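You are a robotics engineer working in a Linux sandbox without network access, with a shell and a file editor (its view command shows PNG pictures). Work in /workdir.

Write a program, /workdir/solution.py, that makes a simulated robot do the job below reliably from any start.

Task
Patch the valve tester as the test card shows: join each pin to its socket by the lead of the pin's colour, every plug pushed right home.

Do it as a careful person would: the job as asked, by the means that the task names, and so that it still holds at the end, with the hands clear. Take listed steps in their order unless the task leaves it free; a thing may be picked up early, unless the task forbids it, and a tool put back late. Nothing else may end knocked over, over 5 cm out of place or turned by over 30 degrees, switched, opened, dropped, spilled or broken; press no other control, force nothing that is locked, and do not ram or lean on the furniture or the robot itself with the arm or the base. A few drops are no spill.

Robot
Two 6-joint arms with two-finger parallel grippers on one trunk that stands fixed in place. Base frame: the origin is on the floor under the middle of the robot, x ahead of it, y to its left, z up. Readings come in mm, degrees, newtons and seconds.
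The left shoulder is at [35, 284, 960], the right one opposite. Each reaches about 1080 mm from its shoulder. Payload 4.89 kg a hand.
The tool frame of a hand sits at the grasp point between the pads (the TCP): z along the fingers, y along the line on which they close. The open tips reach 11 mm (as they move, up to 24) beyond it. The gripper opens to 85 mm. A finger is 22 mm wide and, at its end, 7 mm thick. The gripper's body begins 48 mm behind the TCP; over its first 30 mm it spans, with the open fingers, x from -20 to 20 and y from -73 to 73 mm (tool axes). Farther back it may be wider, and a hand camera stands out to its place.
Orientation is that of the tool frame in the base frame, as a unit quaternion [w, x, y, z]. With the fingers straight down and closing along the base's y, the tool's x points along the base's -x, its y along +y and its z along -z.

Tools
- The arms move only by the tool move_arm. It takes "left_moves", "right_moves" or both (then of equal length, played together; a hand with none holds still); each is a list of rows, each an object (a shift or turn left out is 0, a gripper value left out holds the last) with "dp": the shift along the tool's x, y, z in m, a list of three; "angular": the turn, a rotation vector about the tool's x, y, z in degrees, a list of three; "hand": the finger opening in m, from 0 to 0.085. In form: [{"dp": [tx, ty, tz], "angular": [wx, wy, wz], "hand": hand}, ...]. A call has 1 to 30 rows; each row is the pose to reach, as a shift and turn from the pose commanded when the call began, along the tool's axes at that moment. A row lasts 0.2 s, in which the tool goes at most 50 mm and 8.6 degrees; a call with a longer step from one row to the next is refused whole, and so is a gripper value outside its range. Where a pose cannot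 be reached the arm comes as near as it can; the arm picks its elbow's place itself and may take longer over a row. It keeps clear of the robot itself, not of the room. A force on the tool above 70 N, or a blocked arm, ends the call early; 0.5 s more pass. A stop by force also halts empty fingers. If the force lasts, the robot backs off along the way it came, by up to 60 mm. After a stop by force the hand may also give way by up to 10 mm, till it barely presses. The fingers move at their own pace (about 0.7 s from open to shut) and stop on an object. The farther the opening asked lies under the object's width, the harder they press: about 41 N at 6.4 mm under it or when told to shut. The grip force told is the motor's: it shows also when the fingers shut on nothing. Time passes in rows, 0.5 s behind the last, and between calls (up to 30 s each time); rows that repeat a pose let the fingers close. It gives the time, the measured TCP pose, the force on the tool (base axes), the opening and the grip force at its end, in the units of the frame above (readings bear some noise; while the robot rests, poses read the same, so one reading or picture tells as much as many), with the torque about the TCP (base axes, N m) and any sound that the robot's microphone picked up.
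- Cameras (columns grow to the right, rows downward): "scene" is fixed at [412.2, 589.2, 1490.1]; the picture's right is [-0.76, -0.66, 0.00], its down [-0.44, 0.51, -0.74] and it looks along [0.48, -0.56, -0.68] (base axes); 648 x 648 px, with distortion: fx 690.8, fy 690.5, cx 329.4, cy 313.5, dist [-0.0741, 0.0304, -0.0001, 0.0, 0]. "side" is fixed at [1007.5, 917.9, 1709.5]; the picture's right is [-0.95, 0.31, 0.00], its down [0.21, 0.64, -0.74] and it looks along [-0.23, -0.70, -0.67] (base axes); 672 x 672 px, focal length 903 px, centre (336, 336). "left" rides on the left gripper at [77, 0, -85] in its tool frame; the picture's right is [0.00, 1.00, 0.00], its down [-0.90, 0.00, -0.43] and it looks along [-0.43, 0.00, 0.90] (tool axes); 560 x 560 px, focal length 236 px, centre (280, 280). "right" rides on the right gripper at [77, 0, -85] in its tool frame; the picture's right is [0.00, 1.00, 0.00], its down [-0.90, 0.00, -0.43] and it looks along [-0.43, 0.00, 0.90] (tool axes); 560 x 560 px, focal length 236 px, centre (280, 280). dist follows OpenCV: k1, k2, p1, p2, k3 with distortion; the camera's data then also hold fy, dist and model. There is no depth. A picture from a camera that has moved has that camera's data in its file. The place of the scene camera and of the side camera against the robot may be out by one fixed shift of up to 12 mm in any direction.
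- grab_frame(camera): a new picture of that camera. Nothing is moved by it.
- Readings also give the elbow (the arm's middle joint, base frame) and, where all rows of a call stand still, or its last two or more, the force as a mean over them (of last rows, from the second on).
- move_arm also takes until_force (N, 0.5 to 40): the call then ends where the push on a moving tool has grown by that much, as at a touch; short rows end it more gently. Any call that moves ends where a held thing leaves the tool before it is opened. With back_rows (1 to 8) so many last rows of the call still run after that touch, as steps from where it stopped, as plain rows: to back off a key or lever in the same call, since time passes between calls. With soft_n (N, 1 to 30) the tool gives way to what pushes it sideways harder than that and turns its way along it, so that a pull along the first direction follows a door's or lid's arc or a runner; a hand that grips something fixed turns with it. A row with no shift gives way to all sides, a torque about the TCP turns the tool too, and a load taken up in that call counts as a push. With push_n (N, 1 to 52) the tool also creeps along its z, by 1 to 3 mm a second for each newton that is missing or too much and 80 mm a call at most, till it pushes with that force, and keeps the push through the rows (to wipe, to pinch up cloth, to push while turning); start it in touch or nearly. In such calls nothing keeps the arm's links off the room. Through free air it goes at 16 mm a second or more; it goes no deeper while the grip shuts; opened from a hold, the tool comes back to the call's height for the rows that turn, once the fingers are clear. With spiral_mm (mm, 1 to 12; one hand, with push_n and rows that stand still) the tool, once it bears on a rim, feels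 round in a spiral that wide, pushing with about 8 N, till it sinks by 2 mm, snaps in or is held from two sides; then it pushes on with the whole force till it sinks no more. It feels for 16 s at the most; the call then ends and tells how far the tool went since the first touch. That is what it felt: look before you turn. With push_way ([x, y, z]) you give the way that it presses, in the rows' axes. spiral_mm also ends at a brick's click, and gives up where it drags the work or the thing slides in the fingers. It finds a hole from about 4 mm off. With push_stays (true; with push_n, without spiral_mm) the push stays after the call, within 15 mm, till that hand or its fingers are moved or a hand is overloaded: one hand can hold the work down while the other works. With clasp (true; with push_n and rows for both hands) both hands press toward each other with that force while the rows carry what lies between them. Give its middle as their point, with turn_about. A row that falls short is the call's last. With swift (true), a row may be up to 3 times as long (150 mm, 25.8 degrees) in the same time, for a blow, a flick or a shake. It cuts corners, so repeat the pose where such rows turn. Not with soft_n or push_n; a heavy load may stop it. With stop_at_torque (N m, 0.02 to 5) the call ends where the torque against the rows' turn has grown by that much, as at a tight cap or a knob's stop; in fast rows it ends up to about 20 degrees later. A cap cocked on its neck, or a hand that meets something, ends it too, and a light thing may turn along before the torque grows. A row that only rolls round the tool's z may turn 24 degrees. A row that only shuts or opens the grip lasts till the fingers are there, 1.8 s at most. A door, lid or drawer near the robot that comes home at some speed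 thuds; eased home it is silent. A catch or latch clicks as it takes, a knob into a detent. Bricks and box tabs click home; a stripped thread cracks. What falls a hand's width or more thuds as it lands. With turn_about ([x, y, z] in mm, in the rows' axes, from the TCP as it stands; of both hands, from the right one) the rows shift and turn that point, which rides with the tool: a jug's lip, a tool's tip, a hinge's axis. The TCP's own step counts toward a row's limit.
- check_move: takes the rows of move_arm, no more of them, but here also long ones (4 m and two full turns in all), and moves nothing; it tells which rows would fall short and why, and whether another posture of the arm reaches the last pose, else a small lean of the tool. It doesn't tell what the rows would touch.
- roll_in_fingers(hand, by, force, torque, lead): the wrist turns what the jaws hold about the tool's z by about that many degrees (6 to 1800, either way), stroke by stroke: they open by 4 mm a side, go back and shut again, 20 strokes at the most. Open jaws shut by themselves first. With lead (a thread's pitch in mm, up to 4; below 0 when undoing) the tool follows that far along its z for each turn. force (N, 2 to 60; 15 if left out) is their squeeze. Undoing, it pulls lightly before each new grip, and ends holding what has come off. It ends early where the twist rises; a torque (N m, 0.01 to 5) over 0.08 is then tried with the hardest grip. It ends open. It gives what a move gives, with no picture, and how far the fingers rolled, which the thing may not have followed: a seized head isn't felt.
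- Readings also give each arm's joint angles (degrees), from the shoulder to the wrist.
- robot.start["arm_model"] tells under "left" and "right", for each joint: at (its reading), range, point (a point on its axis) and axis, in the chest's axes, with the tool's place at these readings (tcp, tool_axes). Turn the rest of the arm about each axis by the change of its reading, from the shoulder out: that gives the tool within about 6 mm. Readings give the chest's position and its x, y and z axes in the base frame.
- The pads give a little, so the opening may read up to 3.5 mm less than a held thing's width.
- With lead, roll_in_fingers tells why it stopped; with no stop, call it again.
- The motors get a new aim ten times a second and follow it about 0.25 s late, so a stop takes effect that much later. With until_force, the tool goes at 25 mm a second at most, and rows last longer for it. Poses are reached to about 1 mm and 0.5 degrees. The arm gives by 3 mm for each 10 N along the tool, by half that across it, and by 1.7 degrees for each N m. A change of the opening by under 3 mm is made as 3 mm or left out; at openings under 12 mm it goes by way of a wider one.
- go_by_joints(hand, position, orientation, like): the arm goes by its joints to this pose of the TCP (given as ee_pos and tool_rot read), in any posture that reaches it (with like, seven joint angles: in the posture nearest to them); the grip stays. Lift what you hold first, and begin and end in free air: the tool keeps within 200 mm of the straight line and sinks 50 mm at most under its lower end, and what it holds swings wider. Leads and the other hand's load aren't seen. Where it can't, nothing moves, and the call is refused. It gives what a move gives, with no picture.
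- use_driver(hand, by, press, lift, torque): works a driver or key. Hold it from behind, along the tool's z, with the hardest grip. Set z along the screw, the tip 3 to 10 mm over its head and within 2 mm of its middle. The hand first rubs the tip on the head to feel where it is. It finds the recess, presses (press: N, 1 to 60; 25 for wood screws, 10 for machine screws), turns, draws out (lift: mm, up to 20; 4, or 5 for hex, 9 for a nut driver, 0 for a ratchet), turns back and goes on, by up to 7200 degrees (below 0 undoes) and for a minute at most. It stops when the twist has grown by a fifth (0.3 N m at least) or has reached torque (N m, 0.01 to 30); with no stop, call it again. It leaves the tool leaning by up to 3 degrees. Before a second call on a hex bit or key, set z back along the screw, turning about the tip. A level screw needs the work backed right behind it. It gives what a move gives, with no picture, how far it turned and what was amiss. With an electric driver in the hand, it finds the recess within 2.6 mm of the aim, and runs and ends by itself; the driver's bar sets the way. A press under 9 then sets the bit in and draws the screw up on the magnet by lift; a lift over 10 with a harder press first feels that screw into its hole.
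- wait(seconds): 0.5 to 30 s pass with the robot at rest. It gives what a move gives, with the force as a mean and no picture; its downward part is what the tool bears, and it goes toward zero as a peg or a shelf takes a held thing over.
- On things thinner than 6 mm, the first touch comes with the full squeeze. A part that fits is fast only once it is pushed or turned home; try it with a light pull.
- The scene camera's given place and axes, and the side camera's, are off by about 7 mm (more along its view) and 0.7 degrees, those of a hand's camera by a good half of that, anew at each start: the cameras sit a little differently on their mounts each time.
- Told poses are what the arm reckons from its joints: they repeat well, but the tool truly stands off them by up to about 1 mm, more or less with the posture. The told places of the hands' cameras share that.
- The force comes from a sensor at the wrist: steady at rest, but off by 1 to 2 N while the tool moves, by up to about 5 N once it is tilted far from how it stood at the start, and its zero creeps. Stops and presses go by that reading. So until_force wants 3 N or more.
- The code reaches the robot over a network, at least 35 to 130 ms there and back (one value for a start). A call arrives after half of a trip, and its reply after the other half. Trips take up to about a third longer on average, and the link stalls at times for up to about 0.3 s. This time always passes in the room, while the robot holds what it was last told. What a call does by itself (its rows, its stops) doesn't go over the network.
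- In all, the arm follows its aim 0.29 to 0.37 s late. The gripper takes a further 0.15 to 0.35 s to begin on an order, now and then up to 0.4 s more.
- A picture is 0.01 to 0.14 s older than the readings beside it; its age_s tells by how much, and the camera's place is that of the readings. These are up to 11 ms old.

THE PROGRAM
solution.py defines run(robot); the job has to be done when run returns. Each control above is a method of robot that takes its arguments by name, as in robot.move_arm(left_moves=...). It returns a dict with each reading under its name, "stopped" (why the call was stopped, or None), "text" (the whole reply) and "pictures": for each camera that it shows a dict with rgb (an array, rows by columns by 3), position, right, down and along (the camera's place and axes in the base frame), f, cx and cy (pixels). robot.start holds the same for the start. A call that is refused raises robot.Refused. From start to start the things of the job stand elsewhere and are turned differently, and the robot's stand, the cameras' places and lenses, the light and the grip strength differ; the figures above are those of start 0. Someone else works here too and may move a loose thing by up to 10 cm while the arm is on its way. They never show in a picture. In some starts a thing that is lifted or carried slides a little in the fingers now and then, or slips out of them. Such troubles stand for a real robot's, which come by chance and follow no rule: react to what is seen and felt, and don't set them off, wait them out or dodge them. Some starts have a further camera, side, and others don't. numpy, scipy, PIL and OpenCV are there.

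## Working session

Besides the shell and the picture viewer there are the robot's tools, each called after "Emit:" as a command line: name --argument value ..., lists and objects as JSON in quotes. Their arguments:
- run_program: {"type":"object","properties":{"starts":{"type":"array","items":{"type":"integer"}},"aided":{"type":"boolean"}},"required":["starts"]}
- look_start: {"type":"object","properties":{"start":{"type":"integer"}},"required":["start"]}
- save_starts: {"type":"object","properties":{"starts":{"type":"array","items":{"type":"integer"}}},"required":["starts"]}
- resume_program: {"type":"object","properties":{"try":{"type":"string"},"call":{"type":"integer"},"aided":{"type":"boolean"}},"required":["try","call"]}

Start 0 reads:
time: 0.0
left_ee_pos: [523.7, 199.7, 1104.9]
left_tool_rot: [0.0, 0.0, 1.0, 0.0]
left_ft_force: [0.0, 0.0, 0.0]
left_moment: [0.0, 0.0, 0.0]
left_opening: 85.3
left_grasp_force: 0.0
left_joint angles: [10.3, 0.7, 0.0, 94.8, 95.5, 90.0, 10.3]
left_elbow: [64.0, 412.0, 1385.0]
right_ee_pos: [508.4, -236.6, 1077.9]
right_tool_rot: [0.001, 0.001, 1.0, 0.0]
right_ft_force: [0.0, 0.0, 0.0]
right_moment: [0.0, 0.0, 0.0]
right_opening: 85.3
right_grasp_force: 0.1
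right_joint angles: [6.2, -2.9, 0.0, 102.4, 99.6, 90.0, 6.3]
right_elbow: [38.0, -414.9, 1383.9]
chest position: [0.1, -0.1, 960.2]
chest axes: [[1.0, -0.0002, 0.0], [0.0002, 1.0, 0.0], [0.0, 0.0, 1.0]]
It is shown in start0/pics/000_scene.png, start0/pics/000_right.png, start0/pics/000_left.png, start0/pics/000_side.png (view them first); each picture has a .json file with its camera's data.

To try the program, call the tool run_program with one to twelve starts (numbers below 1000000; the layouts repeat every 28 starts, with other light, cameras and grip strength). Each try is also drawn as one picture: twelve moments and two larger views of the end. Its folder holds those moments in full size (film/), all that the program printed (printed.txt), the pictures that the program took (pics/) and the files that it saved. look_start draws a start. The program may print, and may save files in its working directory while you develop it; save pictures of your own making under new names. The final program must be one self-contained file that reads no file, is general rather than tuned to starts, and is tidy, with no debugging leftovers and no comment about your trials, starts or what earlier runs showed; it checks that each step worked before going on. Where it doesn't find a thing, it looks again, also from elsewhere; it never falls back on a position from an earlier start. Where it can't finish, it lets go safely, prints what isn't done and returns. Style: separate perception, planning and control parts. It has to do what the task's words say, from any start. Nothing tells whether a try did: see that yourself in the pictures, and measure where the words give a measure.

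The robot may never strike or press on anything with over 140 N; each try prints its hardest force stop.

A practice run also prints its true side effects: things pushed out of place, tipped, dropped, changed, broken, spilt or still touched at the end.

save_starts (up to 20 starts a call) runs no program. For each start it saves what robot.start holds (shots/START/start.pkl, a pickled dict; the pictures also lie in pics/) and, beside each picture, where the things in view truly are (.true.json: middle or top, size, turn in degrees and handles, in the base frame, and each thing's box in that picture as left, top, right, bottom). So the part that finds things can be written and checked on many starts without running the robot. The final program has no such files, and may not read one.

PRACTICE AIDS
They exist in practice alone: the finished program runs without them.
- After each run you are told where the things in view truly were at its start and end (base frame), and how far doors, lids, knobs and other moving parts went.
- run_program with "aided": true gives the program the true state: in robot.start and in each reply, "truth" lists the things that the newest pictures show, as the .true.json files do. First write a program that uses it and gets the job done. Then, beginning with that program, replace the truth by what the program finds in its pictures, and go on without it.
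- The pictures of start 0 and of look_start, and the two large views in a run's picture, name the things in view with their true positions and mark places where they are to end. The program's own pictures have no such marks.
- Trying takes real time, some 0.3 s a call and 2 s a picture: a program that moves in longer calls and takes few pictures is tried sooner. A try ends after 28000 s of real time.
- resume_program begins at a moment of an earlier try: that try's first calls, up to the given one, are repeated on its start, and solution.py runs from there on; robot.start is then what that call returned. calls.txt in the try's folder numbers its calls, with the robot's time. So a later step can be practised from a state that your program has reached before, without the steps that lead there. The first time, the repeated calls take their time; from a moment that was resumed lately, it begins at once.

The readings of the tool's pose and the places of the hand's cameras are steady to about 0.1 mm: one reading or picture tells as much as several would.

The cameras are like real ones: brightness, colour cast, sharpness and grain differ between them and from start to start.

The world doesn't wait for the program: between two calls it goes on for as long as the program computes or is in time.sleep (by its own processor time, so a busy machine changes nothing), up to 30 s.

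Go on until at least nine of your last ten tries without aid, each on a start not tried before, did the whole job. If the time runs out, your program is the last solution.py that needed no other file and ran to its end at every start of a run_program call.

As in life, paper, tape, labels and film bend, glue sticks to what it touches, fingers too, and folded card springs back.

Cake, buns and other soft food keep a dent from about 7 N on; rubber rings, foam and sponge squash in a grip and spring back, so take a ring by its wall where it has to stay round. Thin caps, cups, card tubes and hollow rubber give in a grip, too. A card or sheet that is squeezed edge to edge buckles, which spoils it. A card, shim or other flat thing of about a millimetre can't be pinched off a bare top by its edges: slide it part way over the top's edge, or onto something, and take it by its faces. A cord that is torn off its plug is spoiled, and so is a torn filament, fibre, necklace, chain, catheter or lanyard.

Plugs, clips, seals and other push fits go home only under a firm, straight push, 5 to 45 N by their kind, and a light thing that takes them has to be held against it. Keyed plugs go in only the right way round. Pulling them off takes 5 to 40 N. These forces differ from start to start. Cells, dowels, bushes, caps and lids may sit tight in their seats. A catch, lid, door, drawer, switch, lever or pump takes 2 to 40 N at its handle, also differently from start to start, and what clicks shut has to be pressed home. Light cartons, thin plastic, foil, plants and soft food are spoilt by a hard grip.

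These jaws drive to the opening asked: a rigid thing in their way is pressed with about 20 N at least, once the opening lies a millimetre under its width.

```bash
cd /workdir; ls -laR . | head -50; cat start0/pics/*.json; nproc; free -g; python3 -c "import sys,cv2,scipy,numpy;print(sys.version,cv2.__version__,scipy.__version__,numpy.__version__)"
```

```text
.:
total 16
drwxr-xr-x  4 agent agent 4096 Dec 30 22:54 .
drwxr-xr-x 22 root  root  4096 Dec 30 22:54 ..
drwxr-xr-x  2 agent agent 4096 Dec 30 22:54 pics
drwxr-xr-x  3 agent agent 4096 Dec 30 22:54 start0

./pics:
total 8
drwxr-xr-x 2 agent agent 4096 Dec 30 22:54 .
drwxr-xr-x 4 agent agent 4096 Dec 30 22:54 ..

./start0:
total 12
drwxr-xr-x 3 agent agent 4096 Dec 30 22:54 .
drwxr-xr-x 4 agent agent 4096 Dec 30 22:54 ..
drwxr-xr-x 2 agent agent 4096 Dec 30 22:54 pics

./start0/pics:
total 2152
drwxr-xr-x 2 agent agent   4096 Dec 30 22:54 .
drwxr-xr-x 3 agent agent   4096 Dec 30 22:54 ..
-rw-r--r-- 1 agent agent    195 Jan  1  1970 000_left.json
-rw-r--r-- 1 agent agent 451851 Jan  1  1970 000_left.png
-rw-r--r-- 1 agent agent    196 Jan  1  1970 000_right.json
-rw-r--r-- 1 agent agent 430280 Jan  1  1970 000_right.png
-rw-r--r-- 1 agent agent    271 Jan  1  1970 000_scene.json
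-rw-r--r-- 1 agent agent 617100 Jan  1  1970 000_scene.png
-rw-r--r-- 1 agent agent    197 Jan  1  1970 000_side.json
-rw-r--r-- 1 agent agent 671529 Jan  1  1970 000_side.png
{"position": [447.5, 198.9, 1189.0], "right": [-0.0004, 1.0, -0.0008], "down": [0.9027, 0.0007, 0.4304], "along": [0.4304, -0.0005, -0.9027], "f": 235.9, "cx": 280.0, "cy": 280.0, "age_s": 0.026}{"position": [431.7, -236.2, 1162.3], "right": [0.0008, 1.0, -0.0002], "down": [0.9016, -0.0006, 0.4325], "along": [0.4325, -0.0005, -0.9016], "f": 235.9, "cx": 280.0, "cy": 280.0, "age_s": 0.044}{"position": [412.2, 589.2, 1490.1], "right": [-0.755, -0.6557, 0.0], "down": [-0.443, 0.5101, -0.7373], "along": [0.4834, -0.5567, -0.6756], "f": 690.8, "cx": 329.4, "cy": 313.5, "fy": 690.5, "dist": [-0.0741, 0.0304, -0.0001, 0.0, 0], "model": "radial", "age_s": 0.055}{"position": [1007.5, 917.9, 1709.5], "right": [-0.9512, 0.3087, 0.0], "down": [0.2075, 0.6393, -0.7404], "along": [-0.2285, -0.7043, -0.6721], "f": 903.2, "cx": 336.0, "cy": 336.0, "age_s": 0.088}2
               total        used        free      shared  buff/cache   available
Mem:               3           0           3           0           0           3
Swap:              0           0           0
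3.13.15 (main, Aug  5 2026, 12:25:43) [GCC 15.3.0] 4.12.0 1.16.1 2.3.5
```

View /workdir/start0/pics/000_scene.png

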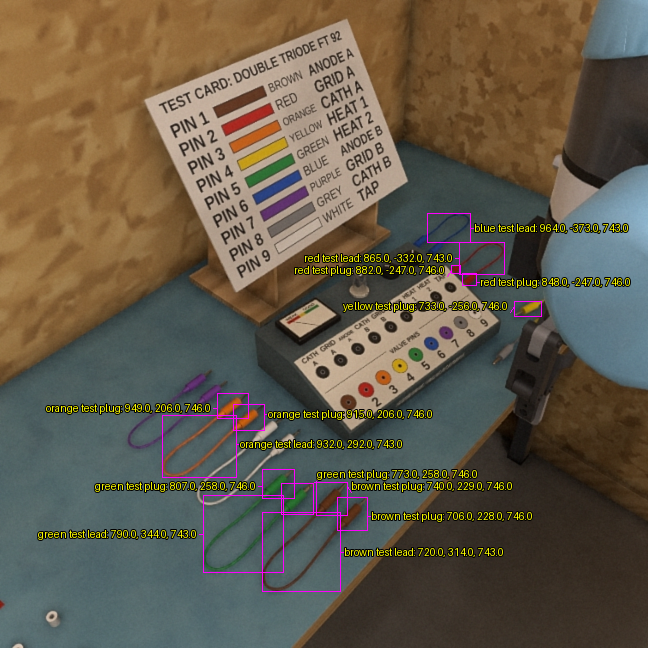

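View /workdir/start0/pics/000_right.png

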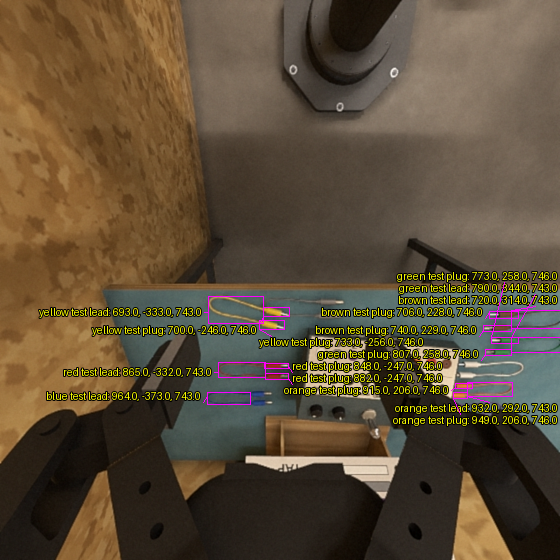

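View /workdir/start0/pics/000_left.png

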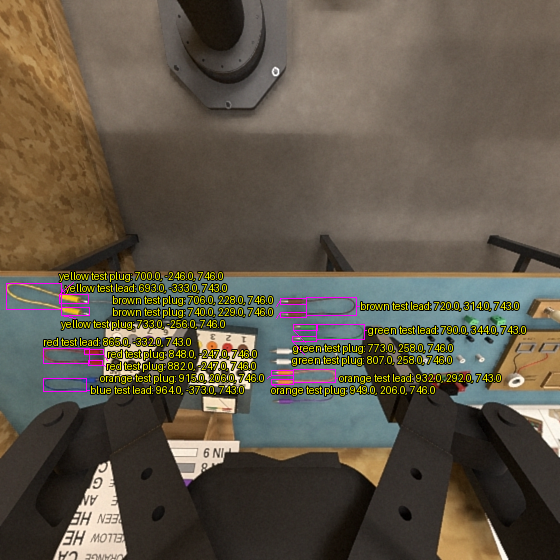

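View /workdir/start0/pics/000_side.png

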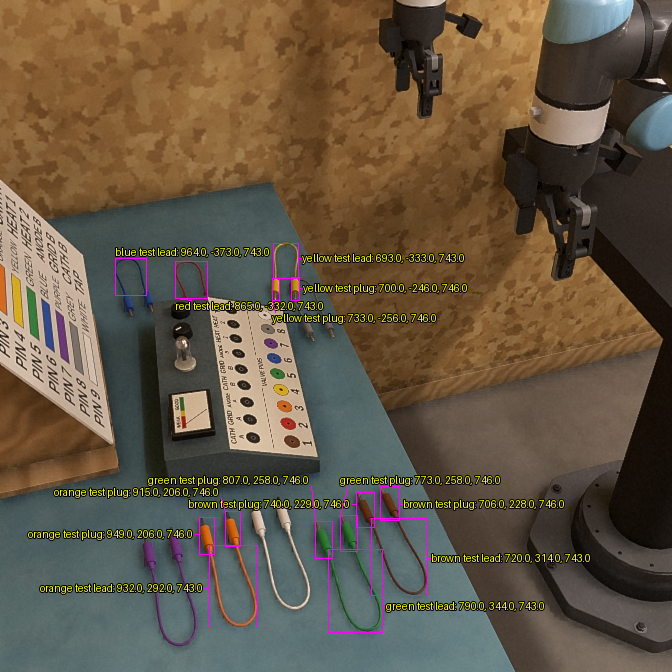

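Emit:
save_starts --starts '[0,1,2,3,4,5,6,7,8,9,10,11,12,13]'

```text
shots/0: start.pkl, pics/000_scene.true.json, pics/000_right.true.json, pics/000_left.true.json, pics/000_side.true.json
shots/1: start.pkl, pics/000_scene.true.json, pics/000_right.true.json, pics/000_left.true.json, pics/000_side.true.json
shots/2: start.pkl, pics/000_scene.true.json, pics/000_right.true.json, pics/000_left.true.json, pics/000_side.true.json
shots/3: start.pkl, pics/000_scene.true.json, pics/000_right.true.json, pics/000_left.true.json, pics/000_side.true.json
shots/4: start.pkl, pics/000_scene.true.json, pics/000_right.true.json, pics/000_left.true.json, pics/000_side.true.json
shots/5: start.pkl, pics/000_scene.true.json, pics/000_right.true.json, pics/000_left.true.json, pics/000_side.true.json
shots/6: start.pkl, pics/000_scene.true.json, pics/000_right.true.json, pics/000_left.true.json, pics/000_side.true.json
shots/7: start.pkl, pics/000_scene.true.json, pics/000_right.true.json, pics/000_left.true.json, pics/000_side.true.json
shots/8: start.pkl, pics/000_scene.true.json, pics/000_right.true.json, pics/000_left.true.json, pics/000_side.true.json
shots/9: start.pkl, pics/000_scene.true.json, pics/000_right.true.json, pics/000_left.true.json, pics/000_side.true.json
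shots/10: start.pkl, pics/000_scene.true.json, pics/000_right.true.json, pics/000_left.true.json, pics/000_side.true.json
shots/11: start.pkl, pics/000_scene.true.json, pics/000_right.true.json, pics/000_left.true.json, pics/000_side.true.json
shots/12: start.pkl, pics/000_scene.true.json, pics/000_right.true.json, pics/000_left.true.json, pics/000_side.true.json
shots/13: start.pkl, pics/000_scene.true.json, pics/000_right.true.json, pics/000_left.true.json, pics/000_side.true.json
```

```bash
cd /workdir; ls -R shots/0; python3 -c "
import pickle,json
s=pickle.load(open('shots/0/start.pkl','rb'))
for k,v in s.items():
    if k=='pictures':
        for c,p in v.items(): print(c,{a:(b if a!='rgb' else b.shape) for a,b in p.items()})
    else: print(k,repr(v))
"; for c in scene side left right; do echo $c; cat shots/0/pics/000_$c.true.json; echo; done
```

```text
shots/0:
pics
start.pkl

shots/0/pics:
000_left.json
000_left.png
000_left.true.json
000_right.json
000_right.png
000_right.true.json
000_scene.json
000_scene.png
000_scene.true.json
000_side.json
000_side.png
000_side.true.json
stopped None
text 'time: 0.0\nleft_ee_pos: [523.7, 199.7, 1104.9]\nleft_tool_rot: [0.0, 0.0, 1.0, 0.0]\nleft_ft_force: [0.0, 0.0, 0.0]\nleft_moment: [0.0, 0.0, 0.0]\nleft_opening: 85.3\nleft_grasp_force: 0.0\nleft_joint angles: [10.3, 0.7, 0.0, 94.8, 95.5, 90.0, 10.3]\nleft_elbow: [64.0, 412.0, 1385.0]\nright_ee_pos: [508.4, -236.6, 1077.9]\nright_tool_rot: [0.001, 0.001, 1.0, 0.0]\nright_ft_force: [0.0, 0.0, 0.0]\nright_moment: [0.0, 0.0, 0.0]\nright_opening: 85.3\nright_grasp_force: 0.1\nright_joint angles: [6.2, -2.9, 0.0, 102.4, 99.6, 90.0, 6.3]\nright_elbow: [38.0, -414.9, 1383.9]\nchest position: [0.1, -0.1, 960.2]\nchest axes: [[1.0, -0.0002, 0.0], [0.0002, 1.0, 0.0], [0.0, 0.0,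 1.0]]'
time 0.0
left_ee_pos [523.7, 199.7, 1104.9]
left_tool_rot [0.0, 0.0, 1.0, 0.0]
left_ft_force [0.0, 0.0, 0.0]
left_moment [0.0, 0.0, 0.0]
left_opening 85.3
left_grasp_force 0.0
left_joint angles [10.3, 0.7, 0.0, 94.8, 95.5, 90.0, 10.3]
left_elbow [64.0, 412.0, 1385.0]
right_ee_pos [508.4, -236.6, 1077.9]
right_tool_rot [0.001, 0.001, 1.0, 0.0]
right_ft_force [0.0, 0.0, 0.0]
right_moment [0.0, 0.0, 0.0]
right_opening 85.3
right_grasp_force 0.1
right_joint angles [6.2, -2.9, 0.0, 102.4, 99.6, 90.0, 6.3]
right_elbow [38.0, -414.9, 1383.9]
chest position [0.1, -0.1, 960.2]
chest axes [[1.0, -0.0002, 0.0], [0.0002, 1.0, 0.0], [0.0, 0.0, 1.0]]
scene {'position': array([ 412.2,  589.2, 1490.1]), 'right': array([-0.755 , -0.6557,  0.    ]), 'down': array([-0.443 ,  0.5101, -0.7373]), 'along': array([ 0.4834, -0.5567, -0.6756]), 'f': 690.8, 'cx': 329.4, 'cy': 313.5, 'fy': 690.5, 'dist': array([-0.0741,  0.0304, -0.0001,  0.    ,  0.    ]), 'model': 'radial', 'age_s': 0.055, 'rgb': (648, 648, 3)}
right {'position': array([ 431.7, -236.2, 1162.3]), 'right': array([ 8.e-04,  1.e+00, -2.e-04]), 'down': array([ 9.016e-01, -6.000e-04,  4.325e-01]), 'along': array([ 4.325e-01, -5.000e-04, -9.016e-01]), 'f': 235.9, 'cx': 280.0, 'cy': 280.0, 'age_s': 0.044, 'rgb': (560, 560, 3)}
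left {'position': array([ 447.5,  198.9, 1189. ]), 'right': array([-4.e-04,  1.e+00, -8.e-04]), 'down': array([9.027e-01, 7.000e-04, 4.304e-01]), 'along': array([ 4.304e-01, -5.000e-04, -9.027e-01]), 'f': 235.9, 'cx': 280.0, 'cy': 280.0, 'age_s': 0.026, 'rgb': (560, 560, 3)}
side {'position': array([1007.5,  917.9, 1709.5]), 'right': array([-0.9512,  0.3087,  0.    ]), 'down': array([ 0.2075,  0.6393, -0.7404]), 'along': array([-0.2285, -0.7043, -0.6721]), 'f': 903.2, 'cx': 336.0, 'cy': 336.0, 'age_s': 0.088, 'rgb': (672, 672, 3)}
arm_model {'left': {'at': [10.26, 0.73, 0.0, 94.83, 95.53, 89.98, 10.26], 'range': [[-170.0, 170.0], [-95.0, 112.0], [0.0, 0.0], [2.0, 164.0], [-66.0, 273.0], [-170.0, 170.0], [-175.0, 175.0]], 'point': [[60.0, 420.0, 0.0], [35.4, 284.2, 0.0], [35.4, 284.2, 0.0], [64.1, 412.1, 425.0], [448.0, 342.6, 387.0], [425.4, 217.7, 387.0], [523.8, 199.8, 286.9]], 'axis': [[0.0, 0.0, -1.0], [0.1781, 0.984, 0.0], [0.0, 0.0, 0.0], [0.1781, 0.984, 0.0], [-0.1781, -0.984, 0.0], [0.984, -0.1781, -0.0004], [0.0005, 0.0002, 1.0]], 'slides': [False, False, False, False, False, False, False], 'tcp': [523.7, 199.8, 144.9], 'tool_axes': [[-1.0, 0.0001, 0.0005], [0.0001, 1.0, -0.0002], [-0.0005, -0.0002, -1.0]]}, 'right': {'at': [6.2, -2.87, 0.0, 102.38, 99.62, 89.99, 6.28], 'range': [[-170.0, 170.0], [-95.0, 112.0], [0.0, 0.0], [2.0, 164.0], [-66.0, 273.0], [-170.0, 170.0], [-175.0, 175.0]], 'point': [[60.0, -420.0, 0.0], [45.1, -282.8, 0.0], [45.1, -282.8, 0.0], [38.1, -415.3, 424.5], [422.4, -373.6, 359.7], [408.7, -247.3, 359.7], [508.3, -236.5, 259.8]], 'axis': [[0.0, 0.0, 1.0], [-0.108, 0.9941, 0.0], [0.0, 0.0, 0.0], [-0.108, 0.9941, 0.0], [0.108, -0.9941, 0.0], [-0.9941, -0.108, -0.0018], [0.0018, 0.0004, -1.0]], 'slides': [False, False, False, False, False, False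, False], 'tcp': [508.6, -236.4, 117.8], 'tool_axes': [[-1.0, 0.0013, -0.0018], [0.0013, 1.0, 0.0004], [0.0018, 0.0004, -1.0]]}}
scene
{"time_s": 0.0, "things": [{"name": "brown test lead", "centre": [720.0, 314.0, 743.0], "corners": [[739.0, 258.0, 746.0], [728.0, 365.0, 742.0], [710.0, 364.0, 742.0], [705.0, 257.0, 746.0]], "top_z": 746.0, "box": [262, 512, 340, 591]}, {"name": "brown test plug", "centre": [706.0, 228.0, 746.0], "size": [12.0, 12.0, 57.0], "yaw": 2.0, "tilt": 90, "foot_top_z": [738.0, 754.0], "box": [337, 497, 367, 530]}, {"name": "brown test plug", "centre": [740.0, 229.0, 746.0], "size": [12.0, 12.0, 57.0], "yaw": 2.0, "tilt": 90, "foot_top_z": [738.0, 754.0], "box": [316, 482, 347, 515]}, {"name": "red test lead", "centre": [865.0, -332.0, 743.0], "corners": [[874.0, -382.0, 742.0], [882.0, -275.0, 746.0], [848.0, -275.0, 746.0], [856.0, -382.0, 742.0]], "top_z": 746.0, "box": [459, 242, 504, 274]}, {"name": "red test plug", "centre": [848.0, -247.0, 746.0], "size": [12.0, 12.0, 57.0], "yaw": 0.0, "tilt": 90, "foot_top_z": [738.0, 754.0], "box": [462, 273, 476, 285]}, {"name": "red test plug", "centre": [882.0, -247.0, 746.0], "size": [12.0, 12.0, 57.0], "yaw": 0.0, "tilt": 90, "foot_top_z": [738.0, 754.0], "box": [451, 265, 460, 273]}, {"name": "orange test lead", "centre": [932.0, 292.0, 743.0], "corners": [[949.0, 235.0, 746.0], [941.0, 342.0, 742.0], [923.0, 342.0, 742.0], [915.0, 235.0, 746.0]], "top_z": 746.0, "box": [162, 415, 236, 477]}, {"name": "orange test plug", "centre": [915.0, 206.0, 746.0], "size": [12.0, 12.0, 57.0], "yaw": 0.0, "tilt": 90, "foot_top_z": [738.0, 754.0], "box": [233, 404, 264, 430]}, {"name": "orange test plug", "centre": [949.0, 206.0, 746.0], "size": [12.0, 12.0, 57.0], "yaw": 0.0, "tilt": 90, "foot_top_z": [738.0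, 754.0], "box": [217, 393, 248, 418]}, {"name": "yellow test lead", "centre": [693.0, -333.0, 743.0], "corners": [[725.0, -283.0, 746.0], [692.0, -274.0, 746.0], [670.0, -379.0, 742.0], [688.0, -384.0, 742.0]], "top_z": 746.0}, {"name": "yellow test plug", "centre": [700.0, -246.0, 746.0], "size": [12.0, 12.0, 57.0], "yaw": -16.0, "tilt": 90, "foot_top_z": [738.0, 754.0]}, {"name": "yellow test plug", "centre": [733.0, -256.0, 746.0], "size": [12.0, 12.0, 57.0], "yaw": -16.0, "tilt": 90, "foot_top_z": [738.0, 754.0], "box": [514, 301, 541, 316]}, {"name": "green test lead", "centre": [790.0, 344.0, 743.0], "corners": [[807.0, 287.0, 746.0], [799.0, 394.0, 742.0], [781.0, 394.0, 742.0], [773.0, 287.0, 746.0]], "top_z": 746.0, "box": [203, 495, 283, 572]}, {"name": "green test plug", "centre": [773.0, 258.0, 746.0], "size": [12.0, 12.0, 57.0], "yaw": 0.0, "tilt": 90, "foot_top_z": [738.0, 754.0], "box": [281, 483, 313, 514]}, {"name": "green test plug", "centre": [807.0, 258.0, 746.0], "size": [12.0, 12.0, 57.0], "yaw": 0.0, "tilt": 90, "foot_top_z": [738.0, 754.0], "box": [262, 469, 294, 498]}, {"name": "blue test lead", "centre": [964.0, -373.0, 743.0], "corners": [[975.0, -423.0, 742.0], [979.0, -315.0, 746.0], [945.0, -317.0, 746.0], [957.0, -423.0, 742.0]], "top_z": 746.0, "box": [427, 213, 470, 242]}]}
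side
{"time_s": 0.0, "things": [{"name": "brown test lead", "centre": [720.0, 314.0, 743.0], "corners": [[739.0, 258.0, 746.0], [728.0, 365.0, 742.0], [710.0, 364.0, 742.0], [705.0, 257.0, 746.0]], "top_z": 746.0, "box": [371, 518, 427, 595]}, {"name": "brown test plug", "centre": [706.0, 228.0, 746.0], "size": [12.0, 12.0, 57.0], "yaw": 2.0, "tilt": 90, "foot_top_z": [738.0, 754.0], "box": [380, 486, 399, 520]}, {"name": "brown test plug", "centre": [740.0, 229.0, 746.0], "size": [12.0, 12.0, 57.0], "yaw": 2.0, "tilt": 90, "foot_top_z": [738.0, 754.0], "box": [356, 492, 374, 527]}, {"name": "red test lead", "centre": [865.0, -332.0, 743.0], "corners": [[874.0, -382.0, 742.0], [882.0, -275.0, 746.0], [848.0, -275.0, 746.0], [856.0, -382.0, 742.0]], "top_z": 746.0, "box": [175, 261, 207, 298]}, {"name": "red test plug", "centre": [848.0, -247.0, 746.0], "size": [12.0, 12.0, 57.0], "yaw": 0.0, "tilt": 90, "foot_top_z": [738.0, 754.0]}, {"name": "red test plug", "centre": [882.0, -247.0, 746.0], "size": [12.0, 12.0, 57.0], "yaw": 0.0, "tilt": 90, "foot_top_z": [738.0, 754.0]}, {"name": "orange test lead", "centre": [932.0, 292.0, 743.0], "corners": [[949.0, 235.0, 746.0], [941.0, 342.0, 742.0], [923.0, 342.0, 742.0], [915.0, 235.0, 746.0]], "top_z": 746.0, "box": [209, 545, 257, 627]}, {"name": "orange test plug", "centre": [915.0, 206.0, 746.0], "size": [12.0, 12.0, 57.0], "yaw": 0.0, "tilt": 90, "foot_top_z": [738.0, 754.0], "box": [225, 511, 240, 546]}, {"name": "orange test plug", "centre": [949.0, 206.0, 746.0], "size": [12.0, 12.0, 57.0], "yaw": 0.0, "tilt": 90, "foot_top_z": [738.0, 754.0], "box": [199, 517, 214, 554]}, {"name": "yellow test lead", "centre": [693.0, -333.0, 743.0], "corners": [[725.0, -283.0, 746.0], [692.0, -274.0, 746.0], [670.0, -379.0, 742.0], [688.0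, -384.0, 742.0]], "top_z": 746.0, "box": [273, 243, 298, 278]}, {"name": "yellow test plug", "centre": [700.0, -246.0, 746.0], "size": [12.0, 12.0, 57.0], "yaw": -16.0, "tilt": 90, "foot_top_z": [738.0, 754.0], "box": [291, 277, 299, 300]}, {"name": "yellow test plug", "centre": [733.0, -256.0, 746.0], "size": [12.0, 12.0, 57.0], "yaw": -16.0, "tilt": 90, "foot_top_z": [738.0, 754.0], "box": [272, 278, 279, 300]}, {"name": "green test lead", "centre": [790.0, 344.0, 743.0], "corners": [[807.0, 287.0, 746.0], [799.0, 394.0, 742.0], [781.0, 394.0, 742.0], [773.0, 287.0, 746.0]], "top_z": 746.0, "box": [328, 549, 382, 632]}, {"name": "green test plug", "centre": [773.0, 258.0, 746.0], "size": [12.0, 12.0, 57.0], "yaw": 0.0, "tilt": 90, "foot_top_z": [738.0, 754.0], "box": [340, 515, 357, 551]}, {"name": "green test plug", "centre": [807.0, 258.0, 746.0], "size": [12.0, 12.0, 57.0], "yaw": 0.0, "tilt": 90, "foot_top_z": [738.0, 754.0], "box": [315, 521, 332, 558]}, {"name": "blue test lead", "centre": [964.0, -373.0, 743.0], "corners": [[975.0, -423.0, 742.0], [979.0, -315.0, 746.0], [945.0, -317.0, 746.0], [957.0, -423.0, 742.0]], "top_z": 746.0, "box": [115, 258, 146, 295]}]}
left
{"time_s": 0.0, "things": [{"name": "brown test lead", "centre": [720.0, 314.0, 743.0], "corners": [[739.0, 258.0, 746.0], [728.0, 365.0, 742.0], [710.0, 364.0, 742.0], [705.0, 257.0, 746.0]], "top_z": 746.0, "box": [306, 297, 356, 315]}, {"name": "brown test plug", "centre": [706.0, 228.0, 746.0], "size": [12.0, 12.0, 57.0], "yaw": 2.0, "tilt": 90, "foot_top_z": [738.0, 754.0], "box": [280, 298, 306, 304]}, {"name": "brown test plug", "centre": [740.0, 229.0, 746.0], "size": [12.0, 12.0, 57.0], "yaw": 2.0, "tilt": 90, "foot_top_z": [738.0, 754.0], "box": [280, 312, 306, 317]}, {"name": "red test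 lead", "centre": [865.0, -332.0, 743.0], "corners": [[874.0, -382.0, 742.0], [882.0, -275.0, 746.0], [848.0, -275.0, 746.0], [856.0, -382.0, 742.0]], "top_z": 746.0, "box": [43, 348, 89, 363]}, {"name": "red test plug", "centre": [848.0, -247.0, 746.0], "size": [12.0, 12.0, 57.0], "yaw": 0.0, "tilt": 90, "foot_top_z": [738.0, 754.0], "box": [84, 349, 103, 354]}, {"name": "red test plug", "centre": [882.0, -247.0, 746.0], "size": [12.0, 12.0, 57.0], "yaw": 0.0, "tilt": 90, "foot_top_z": [738.0, 754.0], "box": [88, 360, 102, 365]}, {"name": "orange test lead", "centre": [932.0, 292.0, 743.0], "corners": [[949.0, 235.0, 746.0], [941.0, 342.0, 742.0], [923.0, 342.0, 742.0], [915.0, 235.0, 746.0]], "top_z": 746.0, "box": [293, 369, 335, 382]}, {"name": "orange test plug", "centre": [915.0, 206.0, 746.0], "size": [12.0, 12.0, 57.0], "yaw": 0.0, "tilt": 90, "foot_top_z": [738.0, 754.0], "box": [271, 370, 293, 375]}, {"name": "orange test plug", "centre": [949.0, 206.0, 746.0], "size": [12.0, 12.0, 57.0], "yaw": 0.0, "tilt": 90, "foot_top_z": [738.0, 754.0], "box": [271, 379, 293, 384]}, {"name": "yellow test lead", "centre": [693.0, -333.0, 743.0], "corners": [[725.0, -283.0, 746.0], [692.0, -274.0, 746.0], [670.0, -379.0, 742.0], [688.0, -384.0, 742.0]], "top_z": 746.0, "box": [6, 283, 61, 309]}, {"name": "yellow test plug", "centre": [700.0, -246.0, 746.0], "size": [12.0, 12.0, 57.0], "yaw": -16.0, "tilt": 90, "foot_top_z": [738.0, 754.0], "box": [59, 294, 88, 303]}, {"name": "yellow test plug", "centre": [733.0, -256.0, 746.0], "size": [12.0, 12.0, 57.0], "yaw": -16.0, "tilt": 90, "foot_top_z": [738.0, 754.0], "box": [61, 307, 89, 315]}, {"name": "green test lead", "centre": [790.0, 344.0, 743.0], "corners": [[807.0, 287.0, 746.0], [799.0, 394.0, 742.0], [781.0, 394.0, 742.0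], [773.0, 287.0, 746.0]], "top_z": 746.0, "box": [316, 324, 364, 339]}, {"name": "green test plug", "centre": [773.0, 258.0, 746.0], "size": [12.0, 12.0, 57.0], "yaw": 0.0, "tilt": 90, "foot_top_z": [738.0, 754.0], "box": [293, 324, 317, 330]}, {"name": "green test plug", "centre": [807.0, 258.0, 746.0], "size": [12.0, 12.0, 57.0], "yaw": 0.0, "tilt": 90, "foot_top_z": [738.0, 754.0], "box": [292, 336, 316, 341]}, {"name": "blue test lead", "centre": [964.0, -373.0, 743.0], "corners": [[975.0, -423.0, 742.0], [979.0, -315.0, 746.0], [945.0, -317.0, 746.0], [957.0, -423.0, 742.0]], "top_z": 746.0, "box": [43, 378, 86, 391]}]}
right
{"time_s": 0.0, "things": [{"name": "brown test lead", "centre": [720.0, 314.0, 743.0], "corners": [[739.0, 258.0, 746.0], [728.0, 365.0, 742.0], [710.0, 364.0, 742.0], [705.0, 257.0, 746.0]], "top_z": 746.0, "box": [511, 310, 560, 328]}, {"name": "brown test plug", "centre": [706.0, 228.0, 746.0], "size": [12.0, 12.0, 57.0], "yaw": 2.0, "tilt": 90, "foot_top_z": [738.0, 754.0], "box": [489, 311, 518, 318]}, {"name": "brown test plug", "centre": [740.0, 229.0, 746.0], "size": [12.0, 12.0, 57.0], "yaw": 2.0, "tilt": 90, "foot_top_z": [738.0, 754.0], "box": [483, 325, 511, 331]}, {"name": "red test lead", "centre": [865.0, -332.0, 743.0], "corners": [[874.0, -382.0, 742.0], [882.0, -275.0, 746.0], [848.0, -275.0, 746.0], [856.0, -382.0, 742.0]], "top_z": 746.0, "box": [218, 362, 265, 377]}, {"name": "red test plug", "centre": [848.0, -247.0, 746.0], "size": [12.0, 12.0, 57.0], "yaw": 0.0, "tilt": 90, "foot_top_z": [738.0, 754.0], "box": [264, 363, 288, 368]}, {"name": "red test plug", "centre": [882.0, -247.0, 746.0], "size": [12.0, 12.0, 57.0], "yaw": 0.0, "tilt": 90, "foot_top_z": [738.0, 754.0], "box": [265, 373, 288, 379]}, {"name": "orange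 test lead", "centre": [932.0, 292.0, 743.0], "corners": [[949.0, 235.0, 746.0], [941.0, 342.0, 742.0], [923.0, 342.0, 742.0], [915.0, 235.0, 746.0]], "top_z": 746.0, "box": [467, 382, 512, 396]}, {"name": "orange test plug", "centre": [915.0, 206.0, 746.0], "size": [12.0, 12.0, 57.0], "yaw": 0.0, "tilt": 90, "foot_top_z": [738.0, 754.0], "box": [455, 383, 472, 388]}, {"name": "orange test plug", "centre": [949.0, 206.0, 746.0], "size": [12.0, 12.0, 57.0], "yaw": 0.0, "tilt": 90, "foot_top_z": [738.0, 754.0], "box": [453, 392, 467, 398]}, {"name": "yellow test lead", "centre": [693.0, -333.0, 743.0], "corners": [[725.0, -283.0, 746.0], [692.0, -274.0, 746.0], [670.0, -379.0, 742.0], [688.0, -384.0, 742.0]], "top_z": 746.0, "box": [208, 296, 263, 323]}, {"name": "yellow test plug", "centre": [700.0, -246.0, 746.0], "size": [12.0, 12.0, 57.0], "yaw": -16.0, "tilt": 90, "foot_top_z": [738.0, 754.0], "box": [263, 307, 289, 316]}, {"name": "yellow test plug", "centre": [733.0, -256.0, 746.0], "size": [12.0, 12.0, 57.0], "yaw": -16.0, "tilt": 90, "foot_top_z": [738.0, 754.0], "box": [259, 320, 284, 329]}, {"name": "green test lead", "centre": [790.0, 344.0, 743.0], "corners": [[807.0, 287.0, 746.0], [799.0, 394.0, 742.0], [781.0, 394.0, 742.0], [773.0, 287.0, 746.0]], "top_z": 746.0, "box": [511, 337, 560, 352]}, {"name": "green test plug", "centre": [773.0, 258.0, 746.0], "size": [12.0, 12.0, 57.0], "yaw": 0.0, "tilt": 90, "foot_top_z": [738.0, 754.0], "box": [491, 337, 518, 343]}, {"name": "green test plug", "centre": [807.0, 258.0, 746.0], "size": [12.0, 12.0, 57.0], "yaw": 0.0, "tilt": 90, "foot_top_z": [738.0, 754.0], "box": [485, 349, 511, 355]}, {"name": "blue test lead", "centre": [964.0, -373.0, 743.0], "corners": [[975.0, -423.0, 742.0], [979.0, -315.0, 746.0], [945.0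, -317.0, 746.0], [957.0, -423.0, 742.0]], "top_z": 746.0, "box": [207, 392, 250, 404]}]}
```

```bash
cd /workdir; mkdir -p v; cat > mont.py <<'E'
import pickle,sys,cv2,numpy as np
def load(s): return pickle.load(open(f'shots/{s}/start.pkl','rb'))
if __name__=='__main__':
    cam=sys.argv[1]; ss=[int(a) for a in sys.argv[3:]]
    ims=[]
    for s in ss:
        p=load(s)['pictures'].get(cam)
        im=np.zeros((648,648,3),np.uint8) if p is None else cv2.resize(p['rgb'][:,:,::-1].copy(),(648,648))
        cv2.putText(im,str(s),(5,25),0,0.9,(255,255,255),2); ims.append(im)
    while len(ims)%3: ims.append(ims[0]*0)
    cv2.imwrite(sys.argv[2],np.vstack([np.hstack(ims[i:i+3]) for i in range(0,len(ims),3)]))
E
python3 mont.py scene v/a.png 0 1 2 3 4 5; python3 mont.py scene v/b.png 6 7 8 9 10 11;python3 mont.py side v/c.png 0 1 2 3 4 5
```

```text
(no output)
```

View /workdir/v/a.png

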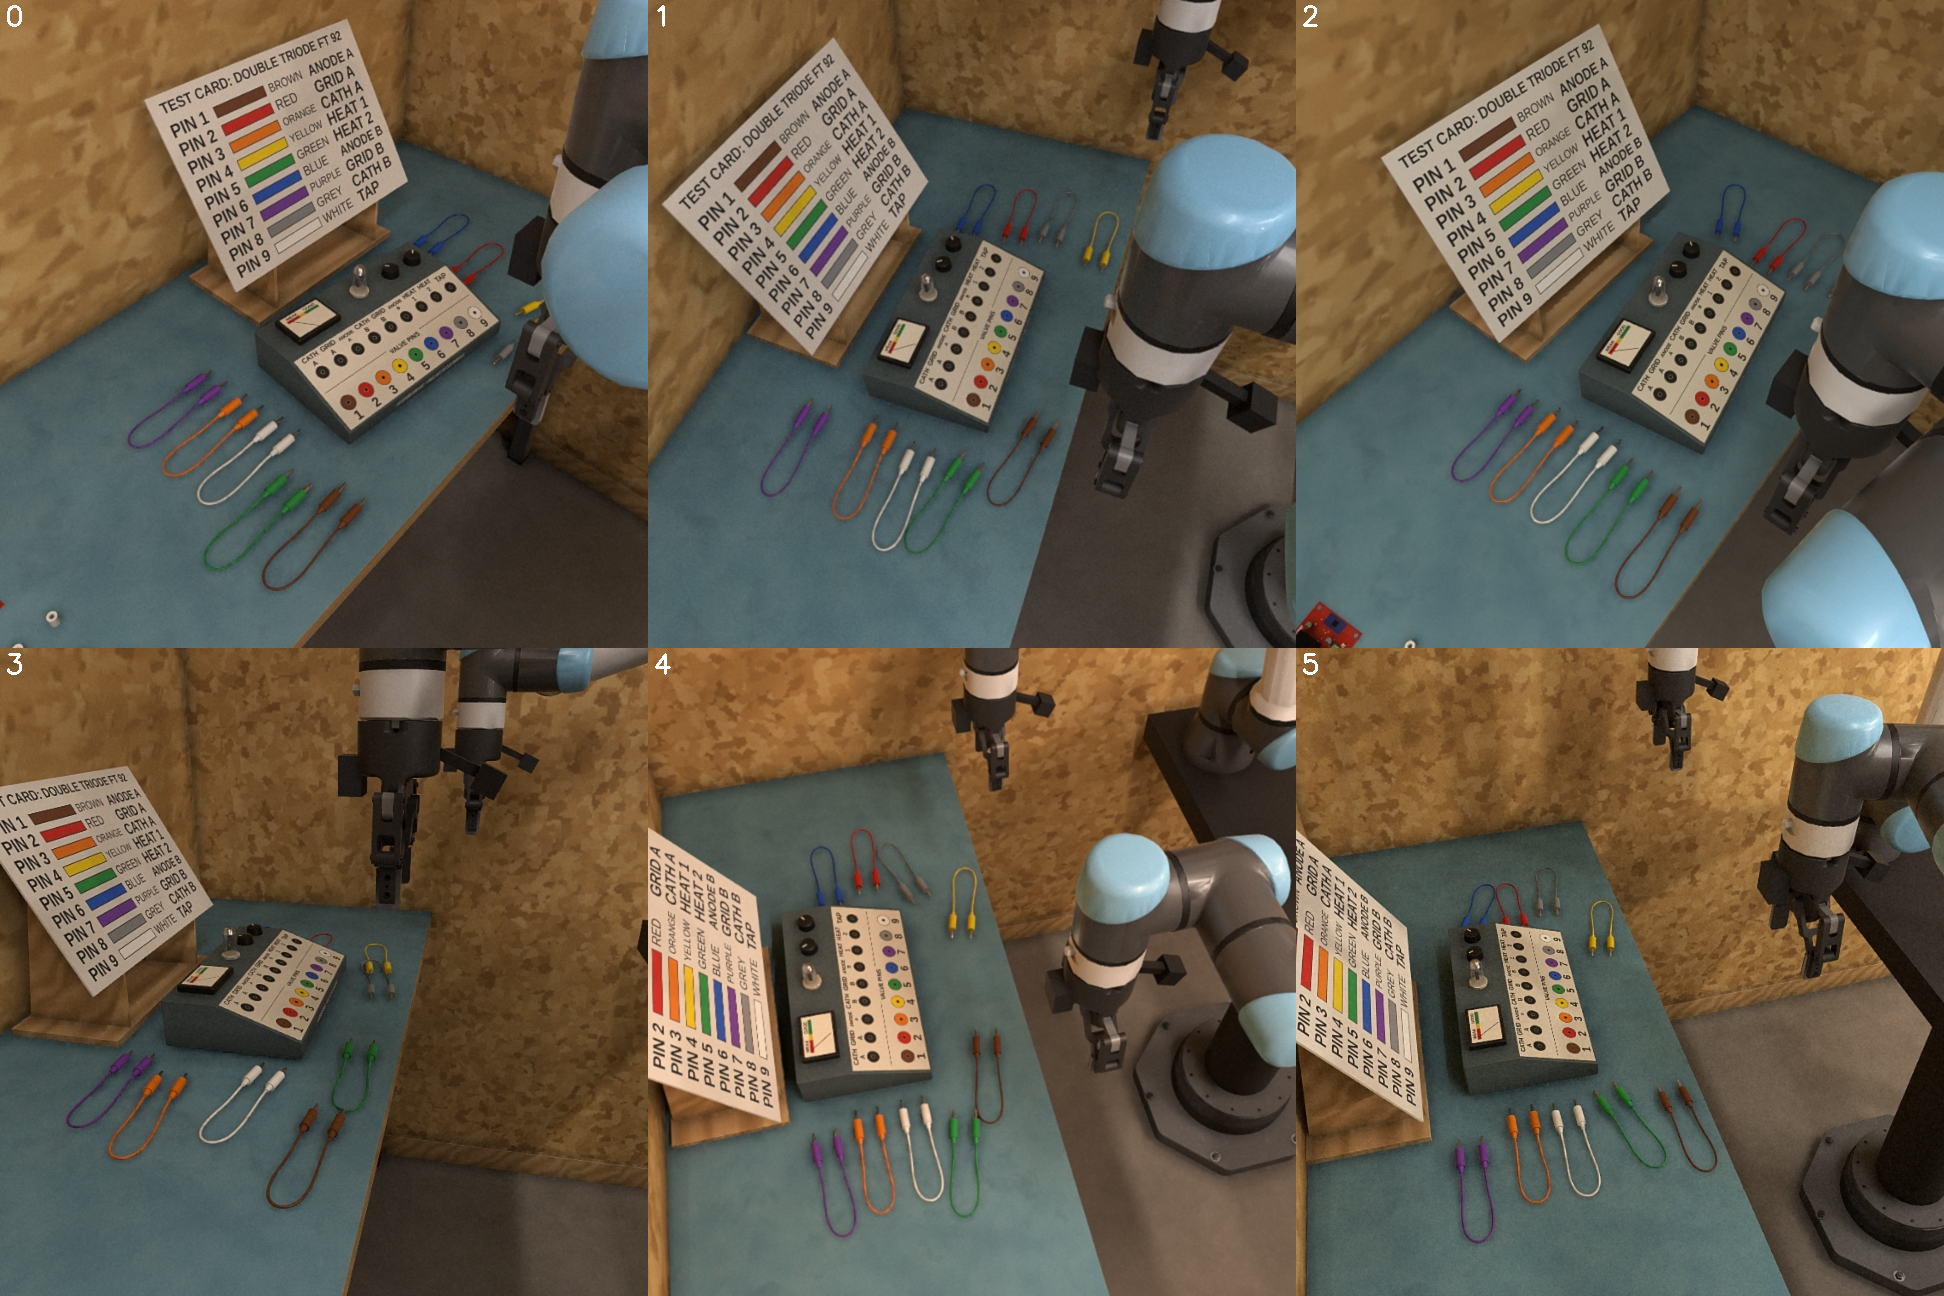

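View /workdir/v/b.png

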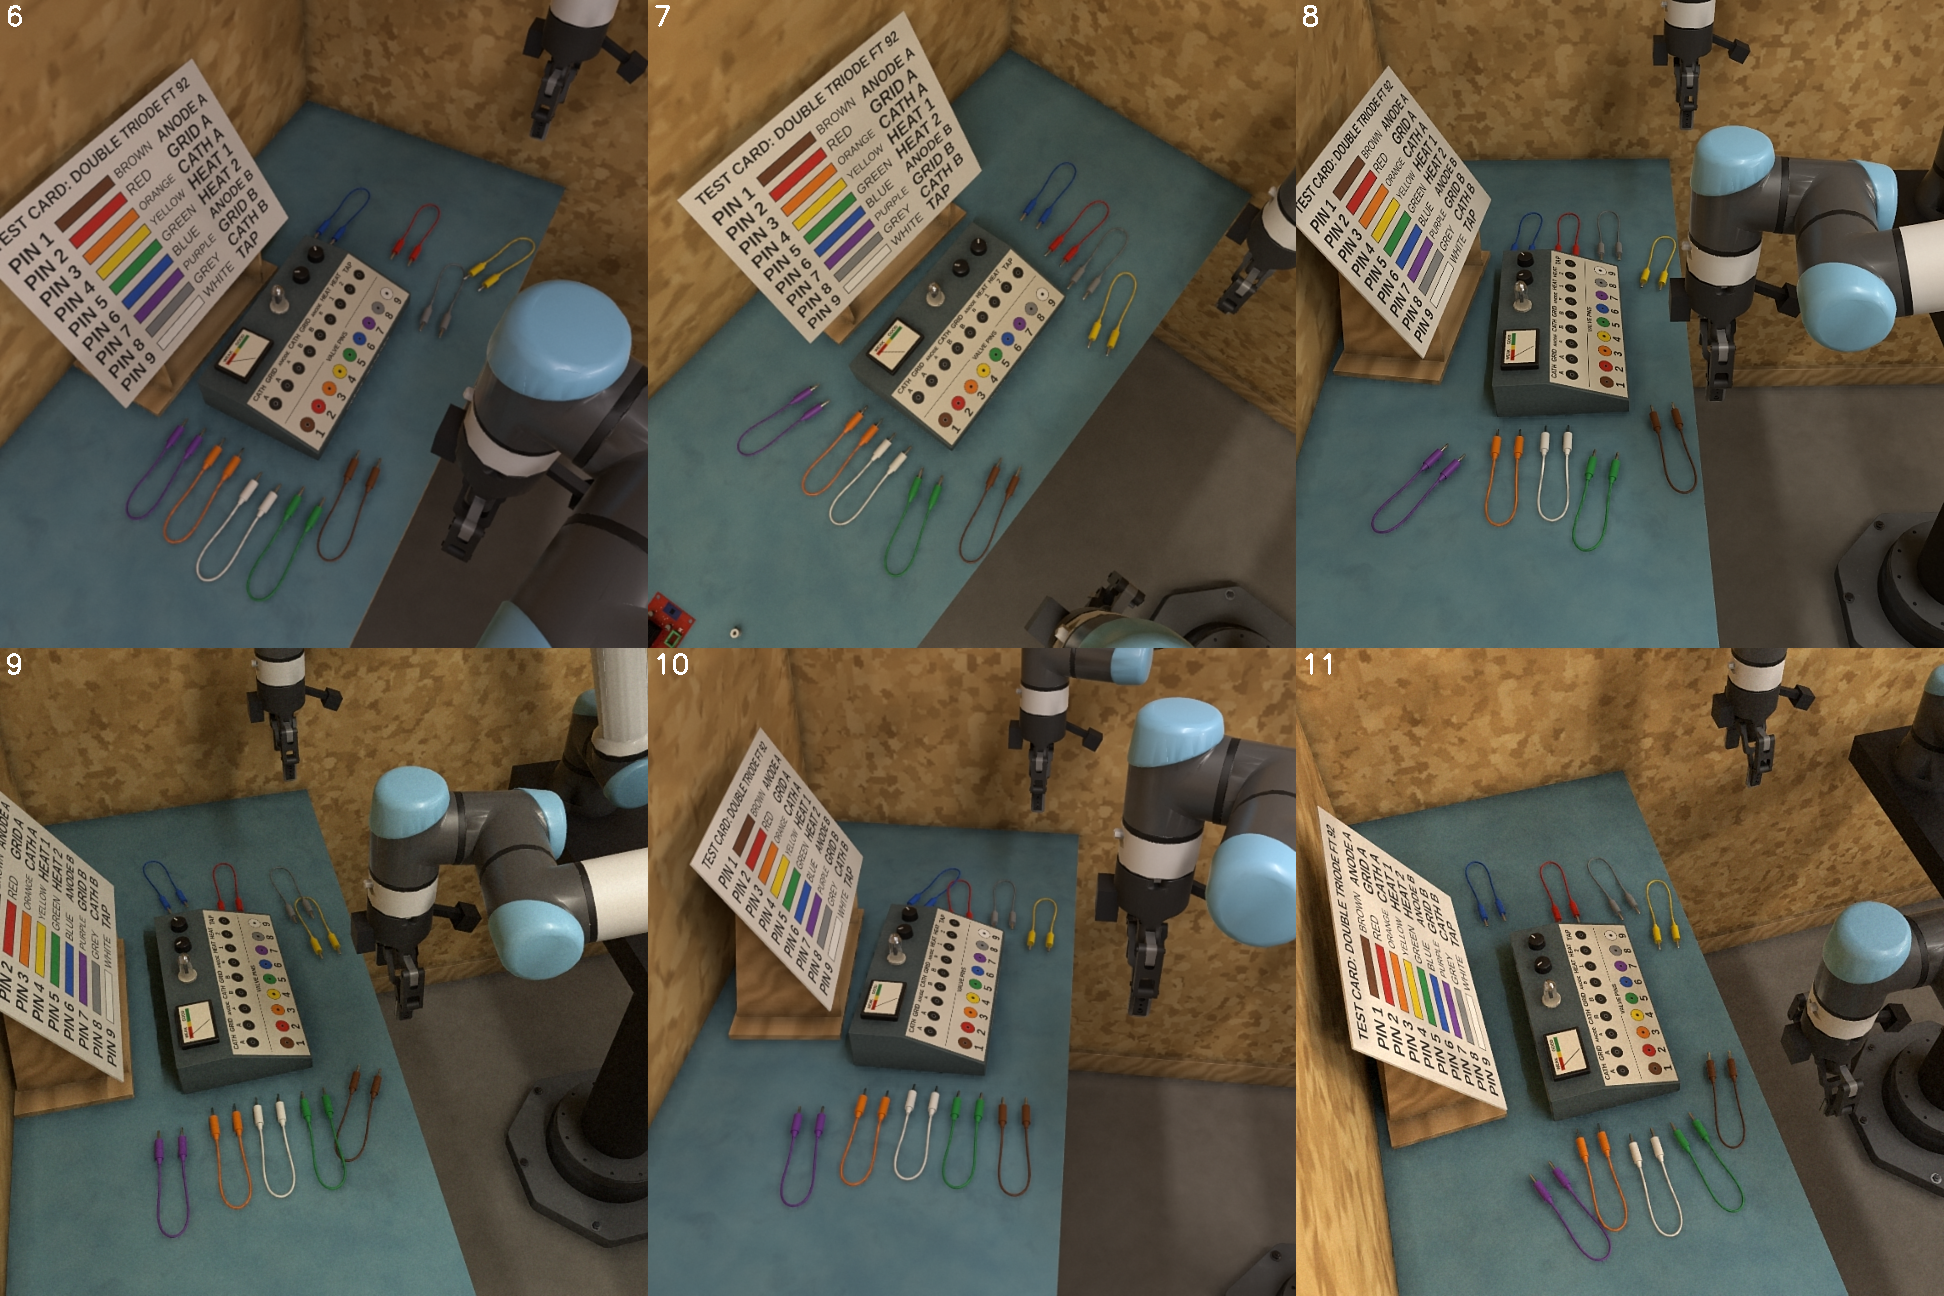

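Emit:
save_starts --starts '[14,15,16,17,18,19,20,21,22,23,24,25,26,27,28,29,56,1000,77777]'

```text
shots/14: start.pkl, pics/000_scene.true.json, pics/000_right.true.json, pics/000_left.true.json, pics/000_side.true.json
shots/15: start.pkl, pics/000_scene.true.json, pics/000_right.true.json, pics/000_left.true.json, pics/000_side.true.json
shots/16: start.pkl, pics/000_scene.true.json, pics/000_right.true.json, pics/000_left.true.json, pics/000_side.true.json
shots/17: start.pkl, pics/000_scene.true.json, pics/000_right.true.json, pics/000_left.true.json, pics/000_side.true.json
shots/18: start.pkl, pics/000_scene.true.json, pics/000_right.true.json, pics/000_left.true.json, pics/000_side.true.json
shots/19: start.pkl, pics/000_scene.true.json, pics/000_right.true.json, pics/000_left.true.json, pics/000_side.true.json
shots/20: start.pkl, pics/000_scene.true.json, pics/000_right.true.json, pics/000_left.true.json, pics/000_side.true.json
shots/21: start.pkl, pics/000_scene.true.json, pics/000_right.true.json, pics/000_left.true.json, pics/000_side.true.json
shots/22: start.pkl, pics/000_scene.true.json, pics/000_right.true.json, pics/000_left.true.json, pics/000_side.true.json
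shots/23: start.pkl, pics/000_scene.true.json, pics/000_right.true.json, pics/000_left.true.json, pics/000_side.true.json
shots/24: start.pkl, pics/000_scene.true.json, pics/000_right.true.json, pics/000_left.true.json, pics/000_side.true.json
shots/25: start.pkl, pics/000_scene.true.json, pics/000_right.true.json, pics/000_left.true.json, pics/000_side.true.json
shots/26: start.pkl, pics/000_scene.true.json, pics/000_right.true.json, pics/000_left.true.json, pics/000_side.true.json
shots/27: start.pkl, pics/000_scene.true.json, pics/000_right.true.json, pics/000_left.true.json, pics/000_side.true.json
shots/28: start.pkl, pics/000_scene.true.json, pics/000_right.true.json, pics/000_left.true.json, pics/000_side.true.json
shots/29: start.pkl, pics/000_scene.true.json, pics/000_right.true.json, pics/000_left.true.json, pics/000_side.true.json
shots/56: start.pkl, pics/000_scene.true.json, pics/000_right.true.json, pics/000_left.true.json, pics/000_side.true.json
shots/1000: start.pkl, pics/000_scene.true.json, pics/000_right.true.json, pics/000_left.true.json, pics/000_side.true.json
shots/77777: start.pkl, pics/000_scene.true.json, pics/000_right.true.json, pics/000_left.true.json, pics/000_side.true.json
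```

```bash
cd /workdir; python3 mont.py scene v/a.png 12 13 14 15 16 17 18 19 20; python3 mont.py scene v/b.png 21 22 23 24 25 26 27 28 77777; python3 - <<'E'
import cv2,pickle
from mont import load
im=load(0)['pictures']['scene']['rgb'][:,:,::-1]
cv2.imwrite('v/c.png',cv2.resize(im[220:470,240:530],None,fx=4,fy=4,interpolation=cv2.INTER_CUBIC))
E
```

```text
(no output)
```

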